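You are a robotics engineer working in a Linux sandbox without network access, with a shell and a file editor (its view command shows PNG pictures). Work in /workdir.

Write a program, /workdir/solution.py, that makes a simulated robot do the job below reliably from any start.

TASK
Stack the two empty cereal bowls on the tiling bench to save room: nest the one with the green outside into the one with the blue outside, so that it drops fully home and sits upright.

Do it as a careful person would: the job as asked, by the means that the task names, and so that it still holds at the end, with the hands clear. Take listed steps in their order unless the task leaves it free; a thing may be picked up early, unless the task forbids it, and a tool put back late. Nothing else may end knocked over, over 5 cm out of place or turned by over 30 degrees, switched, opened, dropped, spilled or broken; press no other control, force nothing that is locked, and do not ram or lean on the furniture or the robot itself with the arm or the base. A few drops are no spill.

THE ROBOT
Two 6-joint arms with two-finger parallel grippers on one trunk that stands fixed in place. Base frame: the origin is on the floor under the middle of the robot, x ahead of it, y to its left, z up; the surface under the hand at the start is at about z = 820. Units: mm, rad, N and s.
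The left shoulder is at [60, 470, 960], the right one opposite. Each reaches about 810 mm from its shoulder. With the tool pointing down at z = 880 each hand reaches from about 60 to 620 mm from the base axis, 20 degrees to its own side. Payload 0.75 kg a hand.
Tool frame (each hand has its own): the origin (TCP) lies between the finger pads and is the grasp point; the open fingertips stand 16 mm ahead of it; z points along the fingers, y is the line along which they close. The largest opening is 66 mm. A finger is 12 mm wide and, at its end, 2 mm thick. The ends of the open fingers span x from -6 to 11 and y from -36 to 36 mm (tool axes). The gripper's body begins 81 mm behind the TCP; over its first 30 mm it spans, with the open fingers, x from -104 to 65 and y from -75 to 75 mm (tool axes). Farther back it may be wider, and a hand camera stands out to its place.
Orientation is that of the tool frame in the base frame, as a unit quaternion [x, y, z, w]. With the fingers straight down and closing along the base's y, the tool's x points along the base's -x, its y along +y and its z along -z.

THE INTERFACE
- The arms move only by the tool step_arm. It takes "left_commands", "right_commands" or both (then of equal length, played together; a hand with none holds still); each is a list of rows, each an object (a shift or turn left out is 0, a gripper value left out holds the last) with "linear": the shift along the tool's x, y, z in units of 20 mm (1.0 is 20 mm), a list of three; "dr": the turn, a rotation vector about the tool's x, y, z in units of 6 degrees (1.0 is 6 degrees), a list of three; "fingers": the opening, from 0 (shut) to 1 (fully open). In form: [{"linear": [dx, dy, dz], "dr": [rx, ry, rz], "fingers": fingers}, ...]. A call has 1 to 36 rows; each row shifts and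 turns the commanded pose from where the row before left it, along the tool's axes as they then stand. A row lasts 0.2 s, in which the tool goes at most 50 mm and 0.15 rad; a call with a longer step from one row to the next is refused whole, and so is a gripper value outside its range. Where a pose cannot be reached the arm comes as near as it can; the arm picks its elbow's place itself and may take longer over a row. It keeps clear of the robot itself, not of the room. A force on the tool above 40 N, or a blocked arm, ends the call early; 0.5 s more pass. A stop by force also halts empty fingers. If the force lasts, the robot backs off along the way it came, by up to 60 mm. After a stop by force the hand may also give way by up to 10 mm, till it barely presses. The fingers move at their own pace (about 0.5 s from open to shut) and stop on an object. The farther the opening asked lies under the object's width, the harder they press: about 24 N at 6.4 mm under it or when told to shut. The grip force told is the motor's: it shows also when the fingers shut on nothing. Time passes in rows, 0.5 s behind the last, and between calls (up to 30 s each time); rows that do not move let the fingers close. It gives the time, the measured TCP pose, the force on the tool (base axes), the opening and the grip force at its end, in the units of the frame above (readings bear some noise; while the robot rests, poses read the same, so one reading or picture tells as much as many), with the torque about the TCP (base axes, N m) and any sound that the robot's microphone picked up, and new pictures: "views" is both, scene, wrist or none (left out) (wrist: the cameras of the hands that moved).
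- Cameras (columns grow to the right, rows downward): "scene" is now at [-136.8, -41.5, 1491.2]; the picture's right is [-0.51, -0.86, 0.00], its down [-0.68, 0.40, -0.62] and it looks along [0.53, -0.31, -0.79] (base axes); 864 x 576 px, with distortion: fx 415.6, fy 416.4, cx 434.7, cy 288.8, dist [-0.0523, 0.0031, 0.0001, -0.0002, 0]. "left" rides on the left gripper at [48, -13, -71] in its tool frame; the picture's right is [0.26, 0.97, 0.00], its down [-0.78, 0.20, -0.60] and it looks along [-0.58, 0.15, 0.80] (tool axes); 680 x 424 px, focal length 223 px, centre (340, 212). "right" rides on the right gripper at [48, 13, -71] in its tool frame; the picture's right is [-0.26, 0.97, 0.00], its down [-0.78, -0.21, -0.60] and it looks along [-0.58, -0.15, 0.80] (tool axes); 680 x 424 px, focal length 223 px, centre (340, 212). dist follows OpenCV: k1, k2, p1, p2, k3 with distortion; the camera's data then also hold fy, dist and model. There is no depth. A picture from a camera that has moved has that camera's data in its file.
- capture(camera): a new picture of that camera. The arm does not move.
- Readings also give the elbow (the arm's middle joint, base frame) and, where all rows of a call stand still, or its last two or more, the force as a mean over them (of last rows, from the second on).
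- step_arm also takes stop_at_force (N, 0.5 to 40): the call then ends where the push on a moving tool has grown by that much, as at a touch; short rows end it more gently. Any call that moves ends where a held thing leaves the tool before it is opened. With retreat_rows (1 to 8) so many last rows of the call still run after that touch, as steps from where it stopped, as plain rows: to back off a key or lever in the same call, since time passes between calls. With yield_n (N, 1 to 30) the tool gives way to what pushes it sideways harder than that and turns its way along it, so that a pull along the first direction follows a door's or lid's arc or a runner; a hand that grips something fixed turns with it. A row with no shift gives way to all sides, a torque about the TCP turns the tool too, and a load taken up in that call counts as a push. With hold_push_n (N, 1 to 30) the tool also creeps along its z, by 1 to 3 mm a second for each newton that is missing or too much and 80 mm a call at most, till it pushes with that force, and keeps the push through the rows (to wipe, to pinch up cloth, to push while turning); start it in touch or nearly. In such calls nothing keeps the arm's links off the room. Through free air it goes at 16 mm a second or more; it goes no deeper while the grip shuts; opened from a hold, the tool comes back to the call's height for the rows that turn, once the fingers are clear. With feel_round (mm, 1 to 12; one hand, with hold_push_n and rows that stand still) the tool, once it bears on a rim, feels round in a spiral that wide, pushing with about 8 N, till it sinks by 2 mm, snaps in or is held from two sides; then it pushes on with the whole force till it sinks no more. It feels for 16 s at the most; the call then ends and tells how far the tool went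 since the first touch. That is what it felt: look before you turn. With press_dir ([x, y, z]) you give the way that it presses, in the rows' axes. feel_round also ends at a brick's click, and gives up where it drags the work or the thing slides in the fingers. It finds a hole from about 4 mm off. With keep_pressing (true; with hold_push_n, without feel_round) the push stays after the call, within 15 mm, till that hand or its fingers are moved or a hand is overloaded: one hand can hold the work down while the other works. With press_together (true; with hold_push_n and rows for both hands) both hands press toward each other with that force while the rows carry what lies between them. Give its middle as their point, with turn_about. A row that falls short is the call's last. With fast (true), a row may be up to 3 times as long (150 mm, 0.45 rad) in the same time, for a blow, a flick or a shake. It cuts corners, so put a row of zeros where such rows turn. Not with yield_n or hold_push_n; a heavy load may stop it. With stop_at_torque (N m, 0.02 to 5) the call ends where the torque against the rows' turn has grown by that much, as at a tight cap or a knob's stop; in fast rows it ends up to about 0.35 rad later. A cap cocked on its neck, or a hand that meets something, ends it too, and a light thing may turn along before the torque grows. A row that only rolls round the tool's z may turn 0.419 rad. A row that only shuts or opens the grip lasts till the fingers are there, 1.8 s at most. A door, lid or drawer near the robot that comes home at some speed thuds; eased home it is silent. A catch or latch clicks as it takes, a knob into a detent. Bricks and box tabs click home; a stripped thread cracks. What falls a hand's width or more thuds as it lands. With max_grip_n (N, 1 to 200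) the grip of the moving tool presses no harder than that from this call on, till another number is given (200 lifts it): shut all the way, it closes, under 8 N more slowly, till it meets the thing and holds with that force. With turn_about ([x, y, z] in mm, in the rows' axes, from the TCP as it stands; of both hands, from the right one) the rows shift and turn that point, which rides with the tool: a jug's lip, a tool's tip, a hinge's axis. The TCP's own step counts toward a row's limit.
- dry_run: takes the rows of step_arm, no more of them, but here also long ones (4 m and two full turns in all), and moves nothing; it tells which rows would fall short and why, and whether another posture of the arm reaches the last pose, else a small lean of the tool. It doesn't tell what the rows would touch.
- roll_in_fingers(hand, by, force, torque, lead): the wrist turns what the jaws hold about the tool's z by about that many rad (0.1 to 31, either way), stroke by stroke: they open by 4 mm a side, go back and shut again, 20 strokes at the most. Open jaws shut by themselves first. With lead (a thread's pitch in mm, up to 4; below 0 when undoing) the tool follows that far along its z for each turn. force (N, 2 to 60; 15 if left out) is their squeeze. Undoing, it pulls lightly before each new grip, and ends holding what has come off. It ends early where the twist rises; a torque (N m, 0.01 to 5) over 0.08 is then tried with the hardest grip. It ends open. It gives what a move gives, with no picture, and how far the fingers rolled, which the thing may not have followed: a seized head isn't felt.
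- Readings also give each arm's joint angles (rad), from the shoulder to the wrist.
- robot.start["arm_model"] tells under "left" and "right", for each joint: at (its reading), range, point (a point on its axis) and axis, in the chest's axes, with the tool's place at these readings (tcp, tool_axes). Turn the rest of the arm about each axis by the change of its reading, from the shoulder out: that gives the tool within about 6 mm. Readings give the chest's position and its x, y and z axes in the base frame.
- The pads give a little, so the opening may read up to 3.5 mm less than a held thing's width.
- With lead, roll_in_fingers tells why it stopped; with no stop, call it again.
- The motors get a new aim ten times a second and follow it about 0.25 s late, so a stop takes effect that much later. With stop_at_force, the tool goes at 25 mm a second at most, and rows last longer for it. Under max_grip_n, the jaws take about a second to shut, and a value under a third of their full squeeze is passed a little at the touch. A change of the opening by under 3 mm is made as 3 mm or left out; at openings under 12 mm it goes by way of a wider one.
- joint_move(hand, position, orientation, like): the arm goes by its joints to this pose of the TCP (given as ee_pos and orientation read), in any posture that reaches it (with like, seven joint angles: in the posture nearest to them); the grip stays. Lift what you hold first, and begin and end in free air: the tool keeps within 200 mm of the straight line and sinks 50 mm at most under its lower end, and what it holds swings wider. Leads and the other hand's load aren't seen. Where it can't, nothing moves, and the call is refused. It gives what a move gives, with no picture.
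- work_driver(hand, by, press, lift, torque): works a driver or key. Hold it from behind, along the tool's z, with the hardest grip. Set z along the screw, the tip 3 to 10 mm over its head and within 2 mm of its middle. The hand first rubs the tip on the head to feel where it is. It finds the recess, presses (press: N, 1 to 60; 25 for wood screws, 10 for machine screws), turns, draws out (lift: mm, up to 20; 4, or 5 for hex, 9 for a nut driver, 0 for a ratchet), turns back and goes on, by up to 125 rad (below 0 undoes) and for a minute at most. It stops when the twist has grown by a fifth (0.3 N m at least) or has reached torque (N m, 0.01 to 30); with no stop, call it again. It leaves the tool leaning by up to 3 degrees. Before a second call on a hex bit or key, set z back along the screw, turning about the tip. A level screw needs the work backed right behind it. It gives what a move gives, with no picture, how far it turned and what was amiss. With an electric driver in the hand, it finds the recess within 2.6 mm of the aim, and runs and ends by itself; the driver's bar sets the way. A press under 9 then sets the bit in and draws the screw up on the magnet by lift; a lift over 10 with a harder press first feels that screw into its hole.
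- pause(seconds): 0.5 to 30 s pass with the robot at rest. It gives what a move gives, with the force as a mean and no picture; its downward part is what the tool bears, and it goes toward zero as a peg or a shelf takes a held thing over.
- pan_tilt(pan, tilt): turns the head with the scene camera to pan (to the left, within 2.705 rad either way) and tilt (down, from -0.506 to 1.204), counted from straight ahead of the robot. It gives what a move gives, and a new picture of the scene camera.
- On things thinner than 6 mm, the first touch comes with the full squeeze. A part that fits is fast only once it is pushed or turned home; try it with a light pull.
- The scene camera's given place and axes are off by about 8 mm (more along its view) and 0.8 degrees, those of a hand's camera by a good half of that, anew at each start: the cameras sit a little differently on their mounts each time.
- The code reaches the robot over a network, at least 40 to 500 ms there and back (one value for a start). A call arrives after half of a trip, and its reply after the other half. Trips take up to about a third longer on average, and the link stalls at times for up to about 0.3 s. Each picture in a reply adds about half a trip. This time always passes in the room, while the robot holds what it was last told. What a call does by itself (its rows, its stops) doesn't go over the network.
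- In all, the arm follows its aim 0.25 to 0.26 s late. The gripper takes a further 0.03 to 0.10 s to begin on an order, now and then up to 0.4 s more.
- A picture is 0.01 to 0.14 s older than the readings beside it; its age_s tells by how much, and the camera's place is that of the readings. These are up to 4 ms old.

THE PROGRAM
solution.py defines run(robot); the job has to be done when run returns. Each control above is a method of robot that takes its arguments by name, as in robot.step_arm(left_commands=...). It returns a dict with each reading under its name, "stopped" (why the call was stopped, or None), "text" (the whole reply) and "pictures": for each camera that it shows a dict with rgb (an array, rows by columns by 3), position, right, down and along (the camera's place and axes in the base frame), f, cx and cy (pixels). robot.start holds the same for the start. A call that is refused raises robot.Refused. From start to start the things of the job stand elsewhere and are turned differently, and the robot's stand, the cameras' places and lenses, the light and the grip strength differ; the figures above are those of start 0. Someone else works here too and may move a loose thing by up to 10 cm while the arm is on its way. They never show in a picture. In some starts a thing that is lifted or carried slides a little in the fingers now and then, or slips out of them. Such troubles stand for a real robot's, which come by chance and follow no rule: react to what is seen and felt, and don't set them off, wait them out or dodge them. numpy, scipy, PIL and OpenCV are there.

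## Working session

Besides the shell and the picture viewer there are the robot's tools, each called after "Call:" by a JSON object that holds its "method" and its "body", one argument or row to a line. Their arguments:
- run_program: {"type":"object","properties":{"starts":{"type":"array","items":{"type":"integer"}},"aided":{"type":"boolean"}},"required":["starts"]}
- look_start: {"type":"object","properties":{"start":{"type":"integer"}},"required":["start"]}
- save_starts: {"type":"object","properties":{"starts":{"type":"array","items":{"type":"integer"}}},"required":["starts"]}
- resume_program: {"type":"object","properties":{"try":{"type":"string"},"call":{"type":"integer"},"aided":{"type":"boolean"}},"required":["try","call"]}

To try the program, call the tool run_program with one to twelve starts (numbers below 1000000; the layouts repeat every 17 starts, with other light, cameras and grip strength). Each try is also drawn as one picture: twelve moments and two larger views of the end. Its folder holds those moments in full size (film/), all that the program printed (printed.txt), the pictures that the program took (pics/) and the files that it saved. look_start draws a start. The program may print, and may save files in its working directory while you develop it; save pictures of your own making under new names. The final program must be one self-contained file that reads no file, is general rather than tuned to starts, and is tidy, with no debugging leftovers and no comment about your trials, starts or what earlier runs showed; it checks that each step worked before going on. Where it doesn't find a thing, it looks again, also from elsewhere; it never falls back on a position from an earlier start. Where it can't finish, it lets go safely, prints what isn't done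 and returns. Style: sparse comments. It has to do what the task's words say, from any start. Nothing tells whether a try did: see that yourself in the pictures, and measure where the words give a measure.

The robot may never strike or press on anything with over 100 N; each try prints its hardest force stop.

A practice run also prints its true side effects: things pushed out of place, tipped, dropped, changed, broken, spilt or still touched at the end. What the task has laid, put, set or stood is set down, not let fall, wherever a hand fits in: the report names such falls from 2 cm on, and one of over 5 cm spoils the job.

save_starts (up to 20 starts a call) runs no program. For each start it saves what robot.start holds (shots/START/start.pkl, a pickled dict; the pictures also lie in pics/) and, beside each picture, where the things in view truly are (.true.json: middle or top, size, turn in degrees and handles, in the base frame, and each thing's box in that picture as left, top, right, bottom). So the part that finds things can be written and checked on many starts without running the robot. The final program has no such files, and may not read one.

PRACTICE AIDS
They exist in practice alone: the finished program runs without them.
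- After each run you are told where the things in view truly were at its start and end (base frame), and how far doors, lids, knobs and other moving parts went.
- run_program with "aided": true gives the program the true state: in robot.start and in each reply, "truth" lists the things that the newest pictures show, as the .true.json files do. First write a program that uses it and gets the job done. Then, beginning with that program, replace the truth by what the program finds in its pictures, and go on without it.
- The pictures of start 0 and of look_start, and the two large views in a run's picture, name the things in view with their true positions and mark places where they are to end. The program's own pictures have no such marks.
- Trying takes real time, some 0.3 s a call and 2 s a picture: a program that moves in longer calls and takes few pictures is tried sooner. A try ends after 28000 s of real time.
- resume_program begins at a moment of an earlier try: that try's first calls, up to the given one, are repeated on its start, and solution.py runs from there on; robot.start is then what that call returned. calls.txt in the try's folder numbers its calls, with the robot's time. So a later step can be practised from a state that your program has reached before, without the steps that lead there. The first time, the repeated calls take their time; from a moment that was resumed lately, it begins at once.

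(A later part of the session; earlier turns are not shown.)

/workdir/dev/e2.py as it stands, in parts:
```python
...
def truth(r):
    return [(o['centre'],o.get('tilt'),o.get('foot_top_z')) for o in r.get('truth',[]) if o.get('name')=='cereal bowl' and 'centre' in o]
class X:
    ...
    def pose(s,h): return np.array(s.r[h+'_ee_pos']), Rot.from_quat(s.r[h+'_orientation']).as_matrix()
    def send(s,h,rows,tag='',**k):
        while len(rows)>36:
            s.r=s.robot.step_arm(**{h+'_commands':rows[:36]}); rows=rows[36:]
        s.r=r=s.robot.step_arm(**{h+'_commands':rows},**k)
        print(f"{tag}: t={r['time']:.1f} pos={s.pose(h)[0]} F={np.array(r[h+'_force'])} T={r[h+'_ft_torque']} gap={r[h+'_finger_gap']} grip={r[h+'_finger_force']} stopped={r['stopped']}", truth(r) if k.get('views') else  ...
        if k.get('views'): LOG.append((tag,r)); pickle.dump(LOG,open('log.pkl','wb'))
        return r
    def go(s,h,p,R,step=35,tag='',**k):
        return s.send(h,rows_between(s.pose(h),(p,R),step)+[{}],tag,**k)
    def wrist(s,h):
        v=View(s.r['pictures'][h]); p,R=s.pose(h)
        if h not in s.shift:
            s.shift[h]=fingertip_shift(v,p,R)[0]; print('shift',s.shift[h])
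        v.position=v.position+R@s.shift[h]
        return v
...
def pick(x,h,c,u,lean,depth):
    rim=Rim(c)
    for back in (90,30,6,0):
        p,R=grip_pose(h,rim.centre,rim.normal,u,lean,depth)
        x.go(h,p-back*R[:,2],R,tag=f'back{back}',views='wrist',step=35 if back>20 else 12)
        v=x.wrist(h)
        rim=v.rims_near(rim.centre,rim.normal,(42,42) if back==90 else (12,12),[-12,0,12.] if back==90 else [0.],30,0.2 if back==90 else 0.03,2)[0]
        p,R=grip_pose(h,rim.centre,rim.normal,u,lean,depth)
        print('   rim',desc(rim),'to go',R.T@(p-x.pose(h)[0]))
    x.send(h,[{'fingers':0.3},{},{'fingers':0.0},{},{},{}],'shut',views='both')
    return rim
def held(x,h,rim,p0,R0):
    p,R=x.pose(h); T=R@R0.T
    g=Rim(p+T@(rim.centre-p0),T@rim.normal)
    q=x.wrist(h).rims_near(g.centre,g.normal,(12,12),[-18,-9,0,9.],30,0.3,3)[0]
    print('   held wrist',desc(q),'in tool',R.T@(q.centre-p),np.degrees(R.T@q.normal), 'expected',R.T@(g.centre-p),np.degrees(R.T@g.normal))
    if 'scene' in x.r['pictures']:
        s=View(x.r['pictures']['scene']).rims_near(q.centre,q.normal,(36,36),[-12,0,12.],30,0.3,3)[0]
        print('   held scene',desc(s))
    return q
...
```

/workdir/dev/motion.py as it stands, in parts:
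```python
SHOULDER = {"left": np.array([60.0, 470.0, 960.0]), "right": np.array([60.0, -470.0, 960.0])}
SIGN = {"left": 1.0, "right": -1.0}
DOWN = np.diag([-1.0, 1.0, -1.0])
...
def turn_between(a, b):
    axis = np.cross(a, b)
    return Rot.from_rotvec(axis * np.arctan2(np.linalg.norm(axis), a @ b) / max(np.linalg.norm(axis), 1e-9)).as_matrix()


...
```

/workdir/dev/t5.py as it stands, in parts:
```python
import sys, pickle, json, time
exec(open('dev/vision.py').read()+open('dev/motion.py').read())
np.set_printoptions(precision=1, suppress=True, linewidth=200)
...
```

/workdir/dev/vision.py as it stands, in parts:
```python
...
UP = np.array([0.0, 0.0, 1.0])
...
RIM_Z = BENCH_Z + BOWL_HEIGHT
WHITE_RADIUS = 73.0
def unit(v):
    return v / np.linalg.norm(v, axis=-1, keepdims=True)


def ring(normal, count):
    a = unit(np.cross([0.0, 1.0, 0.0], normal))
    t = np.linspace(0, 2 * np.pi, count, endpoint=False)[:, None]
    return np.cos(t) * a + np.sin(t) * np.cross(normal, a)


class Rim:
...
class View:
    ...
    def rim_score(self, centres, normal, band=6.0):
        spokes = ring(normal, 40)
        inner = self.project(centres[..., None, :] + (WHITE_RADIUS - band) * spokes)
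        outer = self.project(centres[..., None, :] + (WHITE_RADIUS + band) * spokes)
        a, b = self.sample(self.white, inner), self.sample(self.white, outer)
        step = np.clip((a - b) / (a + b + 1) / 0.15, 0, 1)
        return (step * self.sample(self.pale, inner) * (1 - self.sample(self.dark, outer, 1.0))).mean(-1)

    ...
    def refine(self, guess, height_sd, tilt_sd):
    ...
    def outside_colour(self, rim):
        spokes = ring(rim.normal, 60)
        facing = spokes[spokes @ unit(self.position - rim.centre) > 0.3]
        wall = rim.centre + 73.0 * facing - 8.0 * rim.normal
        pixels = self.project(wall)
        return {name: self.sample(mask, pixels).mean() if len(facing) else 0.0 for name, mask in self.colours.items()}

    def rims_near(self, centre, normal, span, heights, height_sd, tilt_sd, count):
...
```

View /workdir/viz/z.png

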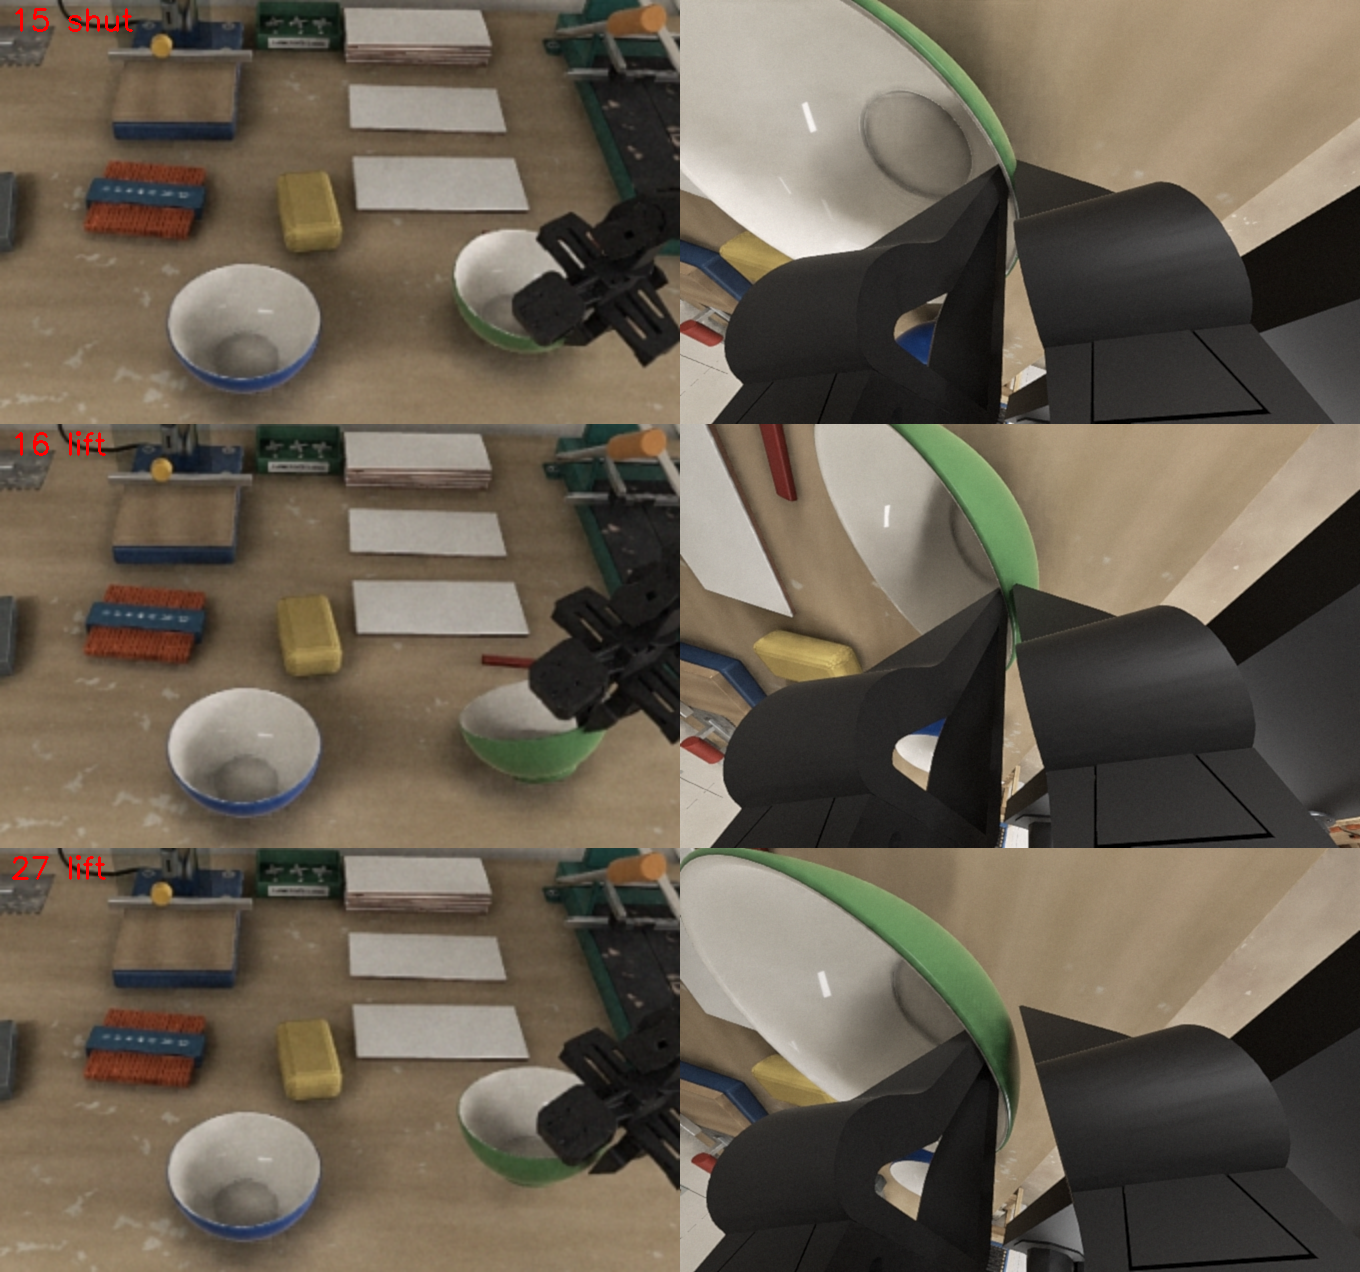

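```bash
cd /workdir; python3 - <<'EOF'
s=open('dev/vision.py').read()
s=s.replace('''    a = unit(np.cross([0.0, 1.0, 0.0], normal))
''','''    normal = normal[..., None, :]
    a = unit(np.cross([0.0, 1.0, 0.0], normal))
''')
s+='''
    def rim_in_hand(self, tcp, axes, side):
        """The rim of a bowl pinched by its wall, however it hangs in the fingers."""
        grid = np.stack(np.meshgrid(np.arange(4, 57, 4), np.arange(-24, 25, 6), np.arange(-15, 16, 5),
                                    np.arange(-18, 15, 4), indexing="ij"), -1)
        turns = axes @ Rot.from_euler("xyz", grid.reshape(-1, 4)[:, :3] * [side, 1, 1], degrees=True).as_matrix()
        normals = -turns[:, :, 2]
        centres = tcp + grid.reshape(-1, 4)[:, 3:] * axes[:, 2] + side * WHITE_RADIUS * turns[:, :, 1]
        score = self.rim_score(centres, normals, band=3.5).reshape(grid.shape[:-1])
        peaks = np.flatnonzero(score >= maximum_filter(score, 3))
        peaks = peaks[np.argsort(-score.ravel()[peaks])[:3]]
        return max((self.refine(Rim(centres[k], normals[k]), 30.0, 0.3) for k in peaks), key=lambda rim: rim.support)
'''
open('dev/vision.py','w').write(s)
EOF
cat > dev/t7.py <<'EOF'
import sys, pickle, json, time
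exec(open('dev/vision.py').read()+open('dev/motion.py').read())
np.set_printoptions(precision=1, suppress=True, linewidth=200)
for tag,r in pickle.load(open('runs/004_start0/log.pkl','rb')):
    if r['right_finger_gap']>20: continue
    v=View(r['pictures']['right']); p=np.array(r['right_ee_pos']); R=Rot.from_quat(r['right_orientation']).as_matrix()
    v.position=v.position+R@[-4.5,2.5,2.3]
    t0=time.time(); q=v.rim_in_hand(p,R,-1)
    print(tag,R.T@(q.centre-p),np.degrees(R.T@q.normal),round(q.support,2),round(q.seen,2),round(time.time()-t0,2))
EOF
python3 dev/t7.py
python3 - <<'EOF'
s=open('/workdir/dev/e2.py').read()
s=s[:s.index('def held(')]
s=s.replace("    x.send(h,[{'fingers':0.3},{},{'fingers':0.0},{},{},{}],'shut',views='both')\n","    x.send(h,[{'fingers':0.3},{},{'fingers':0.0},{},{},{}],'shut',views='wrist')\n")
s=s.replace("(90,30,6,0)","(70,8,0)").replace("back==90","back==70")
s+='''
def held(x,h,label):
    p,R=x.pose(h)
    q=x.wrist(h).rim_in_hand(p,R,SIGN[h])
    n=R.T@q.normal; c=R.T@(q.centre-p)
    w=unit(-c-(-c@n)*n); top=c+73*w
    print('#',label,'droop %.1f swing %.1f x %.1f depth %.1f y %.1f gap %.1f grip %.1f sup %.2f'%(np.degrees(np.arctan2(SIGN[h]*n[1],-n[2])),np.degrees(n[0]),c[0],16-top[2],top[1],x.r[h+'_finger_gap'],x.r[h+'_finger_force'],q.support), truth(x.r)[:1], 'Fz',x.r[h+'_force'][2])
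    return q
def run(robot):
    x=X(robot); h='right'
    x.go('left',np.array([300.,400,1100]),DOWN); x.go('right',np.array([300.,-400,1100]),DOWN)
    x.r=robot.pan_tilt(pan=0.0,tilt=0.85)
    v=View(x.r['pictures']['scene'])
    rims=v.rims_near(np.array([470.,0,RIM_Z]),UP,(270,520),[0.],30,0.2,4)
    g=max(rims,key=lambda q:q.support*v.outside_colour(q)['green'])
    c=g.centre.copy(); c[2]=RIM_Z
    u=SHOULDER[h]-c; u[2]=0; u=unit(u)
    for lean,depth in ((12,16),(18,16),(12,20),(18,20),(12,24),(18,24),(22,24),(20,28)):
        print('# =====',lean,depth)
        rim=pick(x,h,c,u,np.radians(lean),depth)
        p0,R0=x.pose(h)
        held(x,h,'shut')
        x.go(h,p0+[0,0,60],R0,step=10,tag='lift',views='wrist')
        q=held(x,h,'lift')
        p,R=x.pose(h); T=turn_between(q.normal,rim.normal)
        P=rim.centre+T@(p-q.centre)
        x.go(h,P+[0,100,70],T@R,step=25,tag='carry')
        x.go(h,P+[0,0,20],T@R,step=25,tag='level',views='wrist')
        q=held(x,h,'back')
        p,R=x.pose(h); T=turn_between(q.normal,rim.normal)
        P=rim.centre+T@(p-q.centre)
        x.go(h,P-[0,0,6],T@R,step=5,tag='down')
        x.send(h,[{'fingers':0.3},{},{'fingers':1.0},{},{}],'open')
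        p,R=x.pose(h)
        x.go(h,p-60*R[:,2],R,tag='away')
'''
open('/workdir/dev/e3.py','w').write(s)
EOF
cat dev/vision.py dev/motion.py dev/e3.py > solution.py
```

```text
shut [  2.5 -69.9  13.1] [  0.6 -11.4 -56.1] 0.42 0.42 0.3
lift [  5.  -70.1  23.1] [  0.9 -17.7 -54.5] 0.49 0.52 0.28
wait [  5.1 -70.1  23.1] [  0.9 -17.9 -54.4] 0.49 0.52 0.27
level [  4.8 -70.4  23.1] [  0.7 -17.7 -54.5] 0.52 0.53 0.29
down [  4.8 -70.2  23.6] [  0.7 -17.8 -54.5] 0.48 0.53 0.28
shut [  0.  -64.   35.3] [  6.5 -26.9 -50.2] 0.18 0.63 0.3
lift [  9.5 -58.1  55.4] [  0.1 -35.8 -44.7] 0.57 0.57 0.24
wait [  9.4 -57.7  55.5] [  0.2 -36.  -44.5] 0.57 0.57 0.27
level [  9.6 -55.7  58.8] [  0.1 -38.1 -42.8] 0.53 0.57 0.26
down [  9.3 -69.4  29.3] [ -1.8 -15.2 -55.2] 0.47 0.47 0.28
shut [ -0.9 -71.6   2.1] [  0.3 -13.7 -55.6] 0.42 0.52 0.3
lift [  0.1 -72.1  11. ] [ -0.3 -21.1 -53.2] 0.49 0.59 0.28
wait [ -0.2 -71.9  11.3] [ -0.2 -21.2 -53.2] 0.48 0.59 0.28
level [ -0.2 -72.1  11.3] [ -0.3 -21.1 -53.3] 0.49 0.56 0.27
down [ -0.1 -71.9  11.5] [ -0.3 -21.1 -53.3] 0.52 0.56 0.24
```

Call:
{"method": "run_program", "body": {
  "starts": [0,1],
  "aided": true
}}

```text
start 0: the program ran to its end; ended at 194 s after 83 calls; force stops 0; side effects: none; picture: runs/005_start0/film.png
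truly, at the start (base frame, mm): cereal bowl middle [457.0, -235.0, 854.0], turned -63.0 degrees; cereal bowl top [409.0, 40.0, 828.0], turned -135.0 degrees; cereal bowl middle [409.0, 40.0, 854.0], turned -135.0 degrees; grout sponge middle [620.0, -25.0, 840.0]; contour gauge finger 20 middle [644.0, 111.0, 830.0], slid to -0.0 (shut -36.0, open 36.0); contour gauge finger 19 middle [645.0, 117.0, 830.0], slid to -0.0 (shut -36.0, open 36.0); contour gauge finger 18 middle [645.0, 123.0, 830.0], slid to -0.0 (shut -36.0, open 36.0); contour gauge finger 17 middle [646.0, 130.0, 830.0], slid to -0.0 (shut -36.0, open 36.0); contour gauge finger 16 middle [646.0, 136.0, 830.0], slid to -0.0 (shut -36.0, open 36.0); contour gauge finger 15 middle [647.0, 142.0, 830.0], slid to -0.0 (shut -36.0, open 36.0); contour gauge finger 14 middle [648.0, 148.0, 830.0], slid to -0.0 (shut -36.0, open 36.0); contour gauge finger 13 middle [648.0, 154.0, 830.0], slid to -0.0 (shut -36.0, open 36.0); contour gauge finger 12 middle [649.0, 160.0, 830.0], slid to -0.0 (shut -36.0, open 36.0); contour gauge finger 11 middle [650.0, 167.0, 830.0], slid to -0.0 (shut -36.0, open 36.0); contour gauge middle [650.0, 170.0, 830.0], turned -96.0 degrees; contour gauge finger 10 middle [650.0, 173.0, 830.0], slid to -0.0 (shut -36.0, open 36.0)
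truly, at the end (base frame, mm): cereal bowl middle [393.0, -226.0, 854.0], turned -29.0 degrees; cereal bowl top [409.0, 40.0, 828.0], turned -135.0 degrees; carpenter pencil middle [590.0, -309.0, 824.0], turned -96.0 degrees; cereal bowl middle [409.0, 40.0, 854.0], turned -135.0 degrees; rubbing stone middle [620.0, 350.0, 832.0], turned -170.0 degrees; tile cutter carriage middle [675.0, -490.0, 960.0], slid to 0.0 (shut 0.0, open 205.0); wall tile middle [690.0, -190.0, 824.0], turned -89.0 degrees; tile cutter scoring handle middle [675.0, -490.0, 1051.0], slid to -0.0 (shut 0.0, open 4.0); grout sponge middle [620.0, -25.0, 840.0]
truly, parts that move: contour gauge finger 20 slides from -36 (shut) to 36 (open) mm: -0 at the start, -0 to -0 on the way, -0 at the end; contour gauge finger 19 slides from -36 (shut) to 36 (open) mm: -0 at the start, -0 to -0 on the way, -0 at the end; contour gauge finger 18 slides from -36 (shut) to 36 (open) mm: -0 at the start, -0 to -0 on the way, -0 at the end; contour gauge finger 17 slides from -36 (shut) to 36 (open) mm: -0 at the start, -0 to -0 on the way, -0 at the end; contour gauge finger 16 slides from -36 (shut) to 36 (open) mm: -0 at the start, -0 to -0 on the way, -0 at the end; contour gauge finger 15 slides from -36 (shut) to 36 (open) mm: -0 at the start, -0 to -0 on the way, -0 at the end; contour gauge finger 14 slides from -36 (shut) to 36 (open) mm: -0 at the start, -0 to -0 on the way, -0 at the end; contour gauge finger 13 slides from -36 (shut) to 36 (open) mm: -0 at the start, -0 to -0 on the way, -0 at the end
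 gap=65.5 grip=0.1 stopped=None 
# ===== 20 28
back70: t=162.0 pos=[ 378.6 -277.3  958.1] F=[2.9 1.  6.7] T=[-0.12, 0.33, -0.02] gap=65.5 grip=0.1 stopped=None [([363.0, -260.0, 854.0], 0, [820.0, 888.0]), ([409.0, 40.0, 854.0], 0, [820.0, 888.0])]
   rim [ 501.3 -221.2  871.2] n=[ 2.4 -3.4] sup=0.10 seen=0.92 to go [ 22.  -28.4 112.7]
back8: t=165.1 pos=[ 436.2 -262.3  861.8] F=[-14.4  -5.3   3.4] T=[-0.09, -0.08, 0.0] gap=65.5 grip=0.1 stopped=None [([378.0, -266.0, 865.0], 23, [792.0, 937.0]), ([409.0, 40.0, 854.0], 0, [820.0, 888.0])]
   rim [ 489.3 -209.2  871.2] n=[ 2.4 -3.4] sup=0.00 seen=0.00 to go [-18.4  -2.6   4. ]
back0: t=166.5 pos=[ 432.2 -246.1  861.4] F=[-9.6 -8.   5.3] T=[-0.29, 0.2, 0.12] gap=65.3 grip=0.0 stopped=None [([375.0, -271.0, 863.0], 19, [797.0, 929.0]), ([409.0, 40.0, 854.0], 0, [820.0, 888.0])]
   rim [ 483.3 -203.2  871.2] n=[ 2.4 -3.4] sup=0.00 seen=0.00 to go [-10.8   3.7   0.7]
shut: t=178.1 pos=[ 433.4 -240.2  867.4] F=[-4.4 -1.6 13.9] T=[-0.54, 0.53, 0.0] gap=31.1 grip=24.2 stopped=None [([378.0, -271.0, 858.0], 6, [812.0, 903.0]), ([409.0, 40.0, 854.0], 0, [820.0, 888.0])]
# shut droop 57.4 swing 11.7 x -23.5 depth 0.3 y -0.3 gap 31.1 grip 24.2 sup 0.34 [([378.0, -271.0, 858.0], 6, [812.0, 903.0])] Fz 13.9
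lift: t=180.6 pos=[ 426.9 -244.4  902.2] F=[ -3.2  -2.1 -11.9] T=[0.19, -0.17, -0.09] gap=11.4 grip=23.6 stopped=None [([376.0, -273.0, 862.0], 15, [803.0, 921.0]), ([409.0, 40.0, 854.0], 0, [820.0, 888.0])]
# lift droop 29.0 swing -2.3 x 13.5 depth 3.4 y -2.9 gap 11.4 grip 23.6 sup 0.13 [([376.0, -273.0, 862.0], 15, [803.0, 921.0])] Fz -11.9
carry: t=183.2 pos=[ 410.1 -138.9  959.7] F=[5.4 4.9 2.2] T=[-0.29, 0.27, -0.02] gap=0.0 grip=19.2 stopped=stopped in row 5 (right hand): the held thing left the tool; the commanded pose is now the measured one 
level: t=185.1 pos=[ 406.2 -231.5  896. ] F=[12.2  9.1 -2.1] T=[-0.19, 0.3, 0.13] gap=0.0 grip=19.1 stopped=None [([392.0, -227.0, 854.0], 0, [820.0, 888.0]), ([409.0, 40.0, 854.0], 0, [820.0, 888.0])]
# back droop 43.7 swing 12.6 x -4.8 depth -73.5 y -31.8 gap 0.0 grip 19.1 sup 0.42 [([392.0, -227.0, 854.0], 0, [820.0, 888.0])] Fz -2.1
down: t=189.5 pos=[ 349.5 -280.6  913. ] F=[11.5  6.7 -0.5] T=[0.26, 0.16, 0.21] gap=0.0 grip=19.1 stopped=None 
open: t=192.6 pos=[ 350.2 -280.9  914.9] F=[-2.8 -2.5  3.3] T=[-0.07, 0.04, -0.07] gap=65.7 grip=0.1 stopped=None 
away: t=193.8 pos=[ 309.5 -293.6  959. ] F=[ 9.7  7.5 -0.7] T=[0.2, -0.1, 0.22] gap=66.0 grip=0.1 stopped=None

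start 1: the program ran to its end; ended at 171 s after 83 calls; force stops 0; side effects: none; picture: runs/005_start1/film.png
truly, at the start (base frame, mm): cereal bowl middle [351.0, -106.0, 854.0], turned 76.0 degrees; cereal bowl top [452.0, 111.0, 828.0], turned 175.0 degrees; cereal bowl middle [452.0, 111.0, 854.0], turned 175.0 degrees; carpenter pencil middle [590.0, -259.0, 824.0], turned -96.0 degrees; grout sponge middle [620.0, 25.0, 840.0]; wall tile middle [691.0, -140.0, 824.0], turned -89.0 degrees; contour gauge finger 20 middle [644.0, 161.0, 830.0], slid to -0.0 (shut -36.0, open 36.0); contour gauge finger 19 middle [645.0, 167.0, 830.0], slid to -0.0 (shut -36.0, open 36.0); contour gauge finger 18 middle [645.0, 173.0, 830.0], slid to -0.0 (shut -36.0, open 36.0)
truly, at the end (base frame, mm): cereal bowl middle [329.0, -38.0, 854.0], turned 62.0 degrees; cereal bowl top [452.0, 111.0, 828.0], turned 175.0 degrees; cereal bowl middle [452.0, 111.0, 854.0], turned 175.0 degrees; carpenter pencil middle [590.0, -259.0, 824.0], turned -96.0 degrees; grout sponge middle [620.0, 25.0, 840.0]; rubbing stone middle [620.0, 400.0, 832.0], turned -170.0 degrees; wall tile middle [691.0, -140.0, 824.0], turned -89.0 degrees
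truly, parts that move: contour gauge finger 20 slides from -36 (shut) to 36 (open) mm: -0 at the start, -0 to -0 on the way, -0 at the end; contour gauge finger 19 slides from -36 (shut) to 36 (open) mm: -0 at the start, -0 to -0 on the way, -0 at the end; contour gauge finger 18 slides from -36 (shut) to 36 (open) mm: -0 at the start, -0 to -0 on the way, -0 at the end; tile cutter scoring handle slides from 0 (shut) to 4 (open) mm: -0 at the start, -0 to -0 on the way, -0 at the end; tile cutter carriage slides from 0 (shut) to 205 (open) mm: 0 at the start, 0 to 0 on the way, 0 at the end; contour gauge finger 17 slides from -36 (shut) to 36 (open) mm: -0 at the start, -0 to -0 on the way, -0 at the end; contour gauge finger 16 slides from -36 (shut) to 36 (open) mm: -0 at the start, -0 to -0 on the way, -0 at the end; contour gauge finger 15 slides from -36 (shut) to 36 (open) mm: -0 at the start, -0 to -0 on the way, -0 at the end
T=[-0.01, -0.06, 0.06] gap=65.9 grip=0.0 stopped=None 
away: t=151.4 pos=[ 273.9 -107.   950.5] F=[ -0.1  -1.  -10. ] T=[0.28, -0.19, 0.09] gap=65.9 grip=0.1 stopped=None 
# ===== 20 28
back70: t=152.6 pos=[ 284.  -166.4  948.8] F=[ 7.6 12.8  0.3] T=[-0.33, 0.14, 0.0] gap=65.9 grip=0.1 stopped=None [([328.0, -40.0, 854.0], 0, [820.0, 888.0]), ([452.0, 111.0, 854.0], 0, [820.0, 888.0])]
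   rim [329.6 -40.1 887.9] n=[-0.9  0.8] sup=0.76 seen=0.82 to go [-42.1 -31.1  86.9]
back8: t=155.2 pos=[ 288.6 -100.9  890.5] F=[ -5.2 -13.8   0.4] T=[0.32, -0.08, 0.0] gap=65.9 grip=0.1 stopped=None [([328.0, -40.0, 854.0], 0, [820.0, 888.0]), ([452.0, 111.0, 854.0], 0, [820.0, 888.0])]
   rim [328.  -37.3 890. ] n=[-0.6  0.7] sup=0.68 seen=0.72 to go [-7.5 -1.1 12.5]
back0: t=156.6 pos=[286.7 -93.  879.8] F=[ -7.  -13.7   0.4] T=[0.25, -0.23, 0.09] gap=65.9 grip=0.1 stopped=None [([328.0, -40.0, 854.0], 0, [820.0, 888.0]), ([452.0, 111.0, 854.0], 0, [820.0, 888.0])]
   rim [327.7 -36.9 890.4] n=[-0.6  0.7] sup=0.68 seen=0.69 to go [-1.5 -0.2  0.5]
shut: t=159.2 pos=[286.  -92.8 878.7] F=[ -5.6 -10.9  -0.2] T=[0.17, 0.04, 0.04] gap=9.9 grip=31.1 stopped=None [([332.0, -39.0, 854.0], 1, [819.0, 890.0]), ([452.0, 111.0, 854.0], 0, [820.0, 888.0])]
# shut droop 19.6 swing 1.0 x 2.2 depth 27.6 y -3.6 gap 9.9 grip 31.1 sup 0.65 [([332.0, -39.0, 854.0], 1, [819.0, 890.0])] Fz -0.2
lift: t=161.6 pos=[284.9 -95.1 915.1] F=[  1.1  -0.7 -14.9] T=[0.08, -0.11, 0.03] gap=9.9 grip=30.6 stopped=None [([330.0, -41.0, 885.0], 2, [847.0, 923.0]), ([452.0, 111.0, 854.0], 0, [820.0, 888.0])]
# lift droop 19.4 swing 0.8 x 2.5 depth 25.4 y -2.9 gap 9.9 grip 30.6 sup 0.68 [([330.0, -41.0, 885.0], 2, [847.0, 923.0])] Fz -14.9
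carry: t=163.7 pos=[280.3   7.4 970.4] F=[ -7.1 -19.8  -7.7] T=[0.14, 0.13, 0.04] gap=9.9 grip=31.1 stopped=None 
level: t=165.5 pos=[281.1 -89.6 890.5] F=[ 8.5 16.9 -6.5] T=[-0.59, 0.26, 0.0] gap=9.9 grip=31.1 stopped=None [([327.0, -36.0, 862.0], 1, [826.0, 897.0]), ([452.0, 111.0, 854.0], 0, [820.0, 888.0])]
# back droop 19.3 swing 0.8 x 2.9 depth 25.3 y -3.0 gap 9.9 grip 31.1 sup 0.65 [([327.0, -36.0, 862.0], 1, [826.0, 897.0])] Fz -6.5
down: t=167.5 pos=[282.  -92.4 881. ] F=[ 6.1 14.1 -2.7] T=[-0.48, 0.37, -0.06] gap=9.9 grip=31.0 stopped=None 
open: t=169.7 pos=[283.5 -92.8 880.7] F=[ 6.8 15.4 -3.7] T=[-0.37, 0.08, -0.02] gap=65.5 grip=0.0 stopped=None 
away: t=170.9 pos=[ 269.7 -109.8  935.4] F=[ 4.9  7.3 -6.7] T=[0.28, -0.24, 0.01] gap=65.5 grip=0.1 stopped=None
```

```bash
cd /workdir; for d in runs/005* runs/006*; do echo $d; grep '^#' $d/printed.txt; done
```

```text
runs/005_start0
# ===== 12 16
# shut droop 12.3 swing 0.5 x 2.8 depth 18.3 y 1.5 gap 4.8 grip 23.7 sup 0.42 [([457.0, -237.0, 854.0], 0, [820.0, 888.0])] Fz 5.2
# lift droop 18.1 swing 1.2 x 5.3 depth 16.6 y -1.3 gap 4.2 grip 24.6 sup 0.48 [([448.0, -244.0, 883.0], 9, [837.0, 930.0])] Fz -13.6
# back droop 32.5 swing 2.8 x -3.2 depth -12.7 y -58.4 gap 0.0 grip 18.8 sup 0.12 [([394.0, -230.0, 854.0], 0, [820.0, 888.0])] Fz -0.7
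# ===== 18 16
# shut droop 17.1 swing -0.0 x -0.5 depth 17.3 y 0.8 gap 3.1 grip 24.1 sup 0.57 [([401.0, -242.0, 854.0], 1, [819.0, 890.0])] Fz 5.4
# lift droop 18.3 swing -0.4 x -0.5 depth 15.3 y 0.6 gap 3.1 grip 24.0 sup 0.57 [([393.0, -246.0, 888.0], 3, [849.0, 928.0])] Fz -14.7
# back droop 22.8 swing -1.5 x -1.0 depth 8.8 y 0.2 gap 3.5 grip 23.7 sup 0.59 [([403.0, -234.0, 857.0], 5, [814.0, 900.0])] Fz -3.6
# ===== 12 20
# shut droop 12.2 swing -0.1 x 0.1 depth 21.4 y 2.3 gap 3.6 grip 24.0 sup 0.42 [([404.0, -240.0, 854.0], 0, [820.0, 888.0])] Fz 6.4
# lift droop 17.9 swing -0.0 x 0.1 depth 21.3 y 0.6 gap 3.1 grip 23.6 sup 0.57 [([395.0, -246.0, 887.0], 9, [837.0, 937.0])] Fz -14.1
# back droop 18.1 swing -0.1 x -0.2 depth 21.4 y 0.6 gap 3.1 grip 23.6 sup 0.57 [([404.0, -234.0, 868.0], 1, [833.0, 904.0])] Fz -5.6
# ===== 18 20
# shut droop 17.0 swing -0.0 x -0.5 depth 20.2 y 0.6 gap 3.1 grip 23.8 sup 0.53 [([410.0, -241.0, 855.0], 1, [819.0, 890.0])] Fz 3.6
# lift droop 18.0 swing 0.2 x -0.5 depth 20.6 y 0.5 gap 3.1 grip 24.0 sup 0.57 [([401.0, -245.0, 893.0], 3, [853.0, 932.0])] Fz -14.8
# back droop 14.2 swing 1.9 x -33.6 depth -4.7 y 23.0 gap 0.0 grip 18.6 sup 0.33 [([354.0, -232.0, 854.0], 0, [820.0, 888.0])] Fz -0.9
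# ===== 12 24
# shut droop 26.3 swing -20.1 x -0.8 depth 10.5 y -0.3 gap 0.0 grip 18.8 sup 0.00 [([354.0, -232.0, 854.0], 0, [820.0, 888.0])] Fz 0.6
# lift droop 22.4 swing -15.0 x 24.7 depth -42.4 y -13.1 gap 0.0 grip 18.8 sup 0.10 [([354.0, -232.0, 854.0], 0, [820.0, 888.0])] Fz -9.8
# back droop 17.3 swing 3.4 x 35.3 depth -16.7 y -71.4 gap 0.0 grip 19.1 sup 0.10 [([354.0, -232.0, 854.0], 0, [820.0, 888.0])] Fz 4.0
# ===== 18 24
# shut droop 30.8 swing -24.7 x 4.7 depth 7.5 y -0.7 gap 6.1 grip 23.8 sup 0.00 [([363.0, -273.0, 858.0], 8, [811.0, 906.0])] Fz 1.3
# lift droop 23.9 swing -2.0 x -5.8 depth 34.0 y -0.0 gap 3.9 grip 23.7 sup 0.00 [([383.0, -264.0, 867.0], 30, [796.0, 939.0])] Fz -11.8
# back droop 46.6 swing -26.1 x 8.7 depth 3.9 y -1.3 gap 4.8 grip 24.1 sup 0.00 [([367.0, -262.0, 861.0], 14, [805.0, 918.0])] Fz 4.3
# ===== 22 24
# shut droop 18.5 swing 24.2 x -21.3 depth -51.8 y 7.6 gap 0.0 grip 18.7 sup 0.23 [([363.0, -260.0, 854.0], 0, [820.0, 888.0])] Fz 3.2
# lift droop 26.2 swing -13.0 x 16.6 depth -44.7 y -57.4 gap 0.0 grip 18.5 sup 0.12 [([363.0, -260.0, 854.0], 0, [820.0, 888.0])] Fz -10.3
# back droop 26.7 swing -13.0 x 6.0 depth -47.9 y 38.3 gap 0.0 grip 19.1 sup 0.66 [([363.0, -260.0, 854.0], 0, [820.0, 888.0])] Fz 3.7
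# ===== 20 28
# shut droop 57.4 swing 11.7 x -23.5 depth 0.3 y -0.3 gap 31.1 grip 24.2 sup 0.34 [([378.0, -271.0, 858.0], 6, [812.0, 903.0])] Fz 13.9
# lift droop 29.0 swing -2.3 x 13.5 depth 3.4 y -2.9 gap 11.4 grip 23.6 sup 0.13 [([376.0, -273.0, 862.0], 15, [803.0, 921.0])] Fz -11.9
# back droop 43.7 swing 12.6 x -4.8 depth -73.5 y -31.8 gap 0.0 grip 19.1 sup 0.42 [([392.0, -227.0, 854.0], 0, [820.0, 888.0])] Fz -2.1
runs/005_start1
# ===== 12 16
# shut droop 12.1 swing 0.0 x 2.2 depth 15.4 y 1.2 gap 4.8 grip 30.9 sup 0.65 [([352.0, -107.0, 854.0], 0, [820.0, 888.0])] Fz 3.5
# lift droop 18.7 swing 0.8 x 4.3 depth 15.9 y 0.2 gap 4.2 grip 31.1 sup 0.64 [([346.0, -117.0, 878.0], 10, [827.0, 929.0])] Fz -13.4
# back droop 19.3 swing 0.7 x 4.3 depth 15.8 y 0.3 gap 4.2 grip 30.7 sup 0.66 [([352.0, -103.0, 861.0], 1, [825.0, 897.0])] Fz -5.4
# ===== 18 16
# shut droop 17.5 swing 2.8 x 7.6 depth 16.9 y 0.6 gap 3.6 grip 30.9 sup 0.65 [([361.0, -107.0, 856.0], 3, [816.0, 895.0])] Fz 2.4
# lift droop 18.3 swing 2.7 x 8.0 depth 17.0 y 0.2 gap 3.6 grip 31.1 sup 0.65 [([355.0, -113.0, 889.0], 4, [848.0, 930.0])] Fz -14.0
# back droop 18.6 swing 2.5 x 7.7 depth 17.1 y 0.1 gap 3.6 grip 31.1 sup 0.63 [([354.0, -102.0, 860.0], 1, [824.0, 896.0])] Fz -6.5
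# ===== 12 20
# shut droop 10.9 swing 0.8 x 0.4 depth 21.7 y 3.0 gap 4.0 grip 31.3 sup 0.64 [([355.0, -105.0, 855.0], 2, [819.0, 891.0])] Fz 8.3
# lift droop 20.0 swing 0.2 x 0.5 depth 9.2 y 0.8 gap 2.9 grip 31.1 sup 0.68 [([348.0, -114.0, 865.0], 11, [815.0, 915.0])] Fz -13.5
# back droop 17.2 swing -7.8 x -11.4 depth 44.7 y 1.7 gap 0.0 grip 24.0 sup 0.14 [([325.0, -45.0, 854.0], 0, [820.0, 888.0])] Fz -2.5
# ===== 18 20
# shut droop 18.3 swing 0.5 x -0.4 depth 17.9 y 0.8 gap 2.9 grip 30.7 sup 0.62 [([325.0, -45.0, 854.0], 0, [820.0, 888.0])] Fz 2.7
# lift droop 18.7 swing 0.4 x -0.8 depth 18.2 y 0.9 gap 2.9 grip 31.2 sup 0.62 [([321.0, -48.0, 888.0], 3, [849.0, 926.0])] Fz -14.3
# back droop 18.9 swing 0.4 x -0.2 depth 18.4 y 0.7 gap 2.9 grip 31.1 sup 0.62 [([321.0, -43.0, 861.0], 1, [825.0, 897.0])] Fz -6.4
# ===== 12 24
# shut droop 12.1 swing -0.0 x 0.4 depth 23.8 y 0.1 gap 9.2 grip 31.3 sup 0.66 [([328.0, -40.0, 854.0], 0, [820.0, 888.0])] Fz 0.6
# lift droop 17.1 swing -0.1 x 0.2 depth 23.3 y -1.9 gap 9.2 grip 31.1 sup 0.63 [([324.0, -44.0, 882.0], 8, [837.0, 927.0])] Fz -14.0
# back droop 17.5 swing -0.2 x 0.3 depth 23.3 y -2.3 gap 9.4 grip 31.2 sup 0.64 [([330.0, -39.0, 860.0], 2, [823.0, 897.0])] Fz -5.9
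# ===== 18 24
# shut droop 18.1 swing 0.3 x 0.4 depth 24.4 y -2.2 gap 9.9 grip 31.0 sup 0.65 [([333.0, -36.0, 854.0], 0, [820.0, 888.0])] Fz 0.2
# lift droop 17.8 swing 0.3 x 0.6 depth 24.8 y -2.3 gap 9.9 grip 31.2 sup 0.65 [([330.0, -39.0, 888.0], 2, [851.0, 926.0])] Fz -13.2
# back droop 17.8 swing 0.4 x 0.6 depth 24.7 y -2.6 gap 9.9 grip 31.2 sup 0.64 [([331.0, -33.0, 859.0], 1, [823.0, 894.0])] Fz -7.2
# ===== 22 24
# shut droop 22.5 swing 0.2 x -0.9 depth 24.5 y -4.0 gap 10.5 grip 31.0 sup 0.66 [([334.0, -30.0, 854.0], 0, [820.0, 889.0])] Fz 0.7
# lift droop 19.5 swing 0.4 x -1.2 depth 24.2 y -2.7 gap 9.9 grip 31.1 sup 0.62 [([329.0, -34.0, 893.0], 0, [858.0, 927.0])] Fz -15.3
# back droop 13.2 swing 6.8 x -2.2 depth 4.4 y 1.3 gap 2.9 grip 30.7 sup 0.64 [([330.0, -16.0, 859.0], 9, [809.0, 908.0])] Fz -1.4
# ===== 20 28
# shut droop 19.6 swing 1.0 x 2.2 depth 27.6 y -3.6 gap 9.9 grip 31.1 sup 0.65 [([332.0, -39.0, 854.0], 1, [819.0, 890.0])] Fz -0.2
# lift droop 19.4 swing 0.8 x 2.5 depth 25.4 y -2.9 gap 9.9 grip 30.6 sup 0.68 [([330.0, -41.0, 885.0], 2, [847.0, 923.0])] Fz -14.9
# back droop 19.3 swing 0.8 x 2.9 depth 25.3 y -3.0 gap 9.9 grip 31.1 sup 0.65 [([327.0, -36.0, 862.0], 1, [826.0, 897.0])] Fz -6.5
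runs/006*grep: runs/006*/printed.txt: No such file or directory
```

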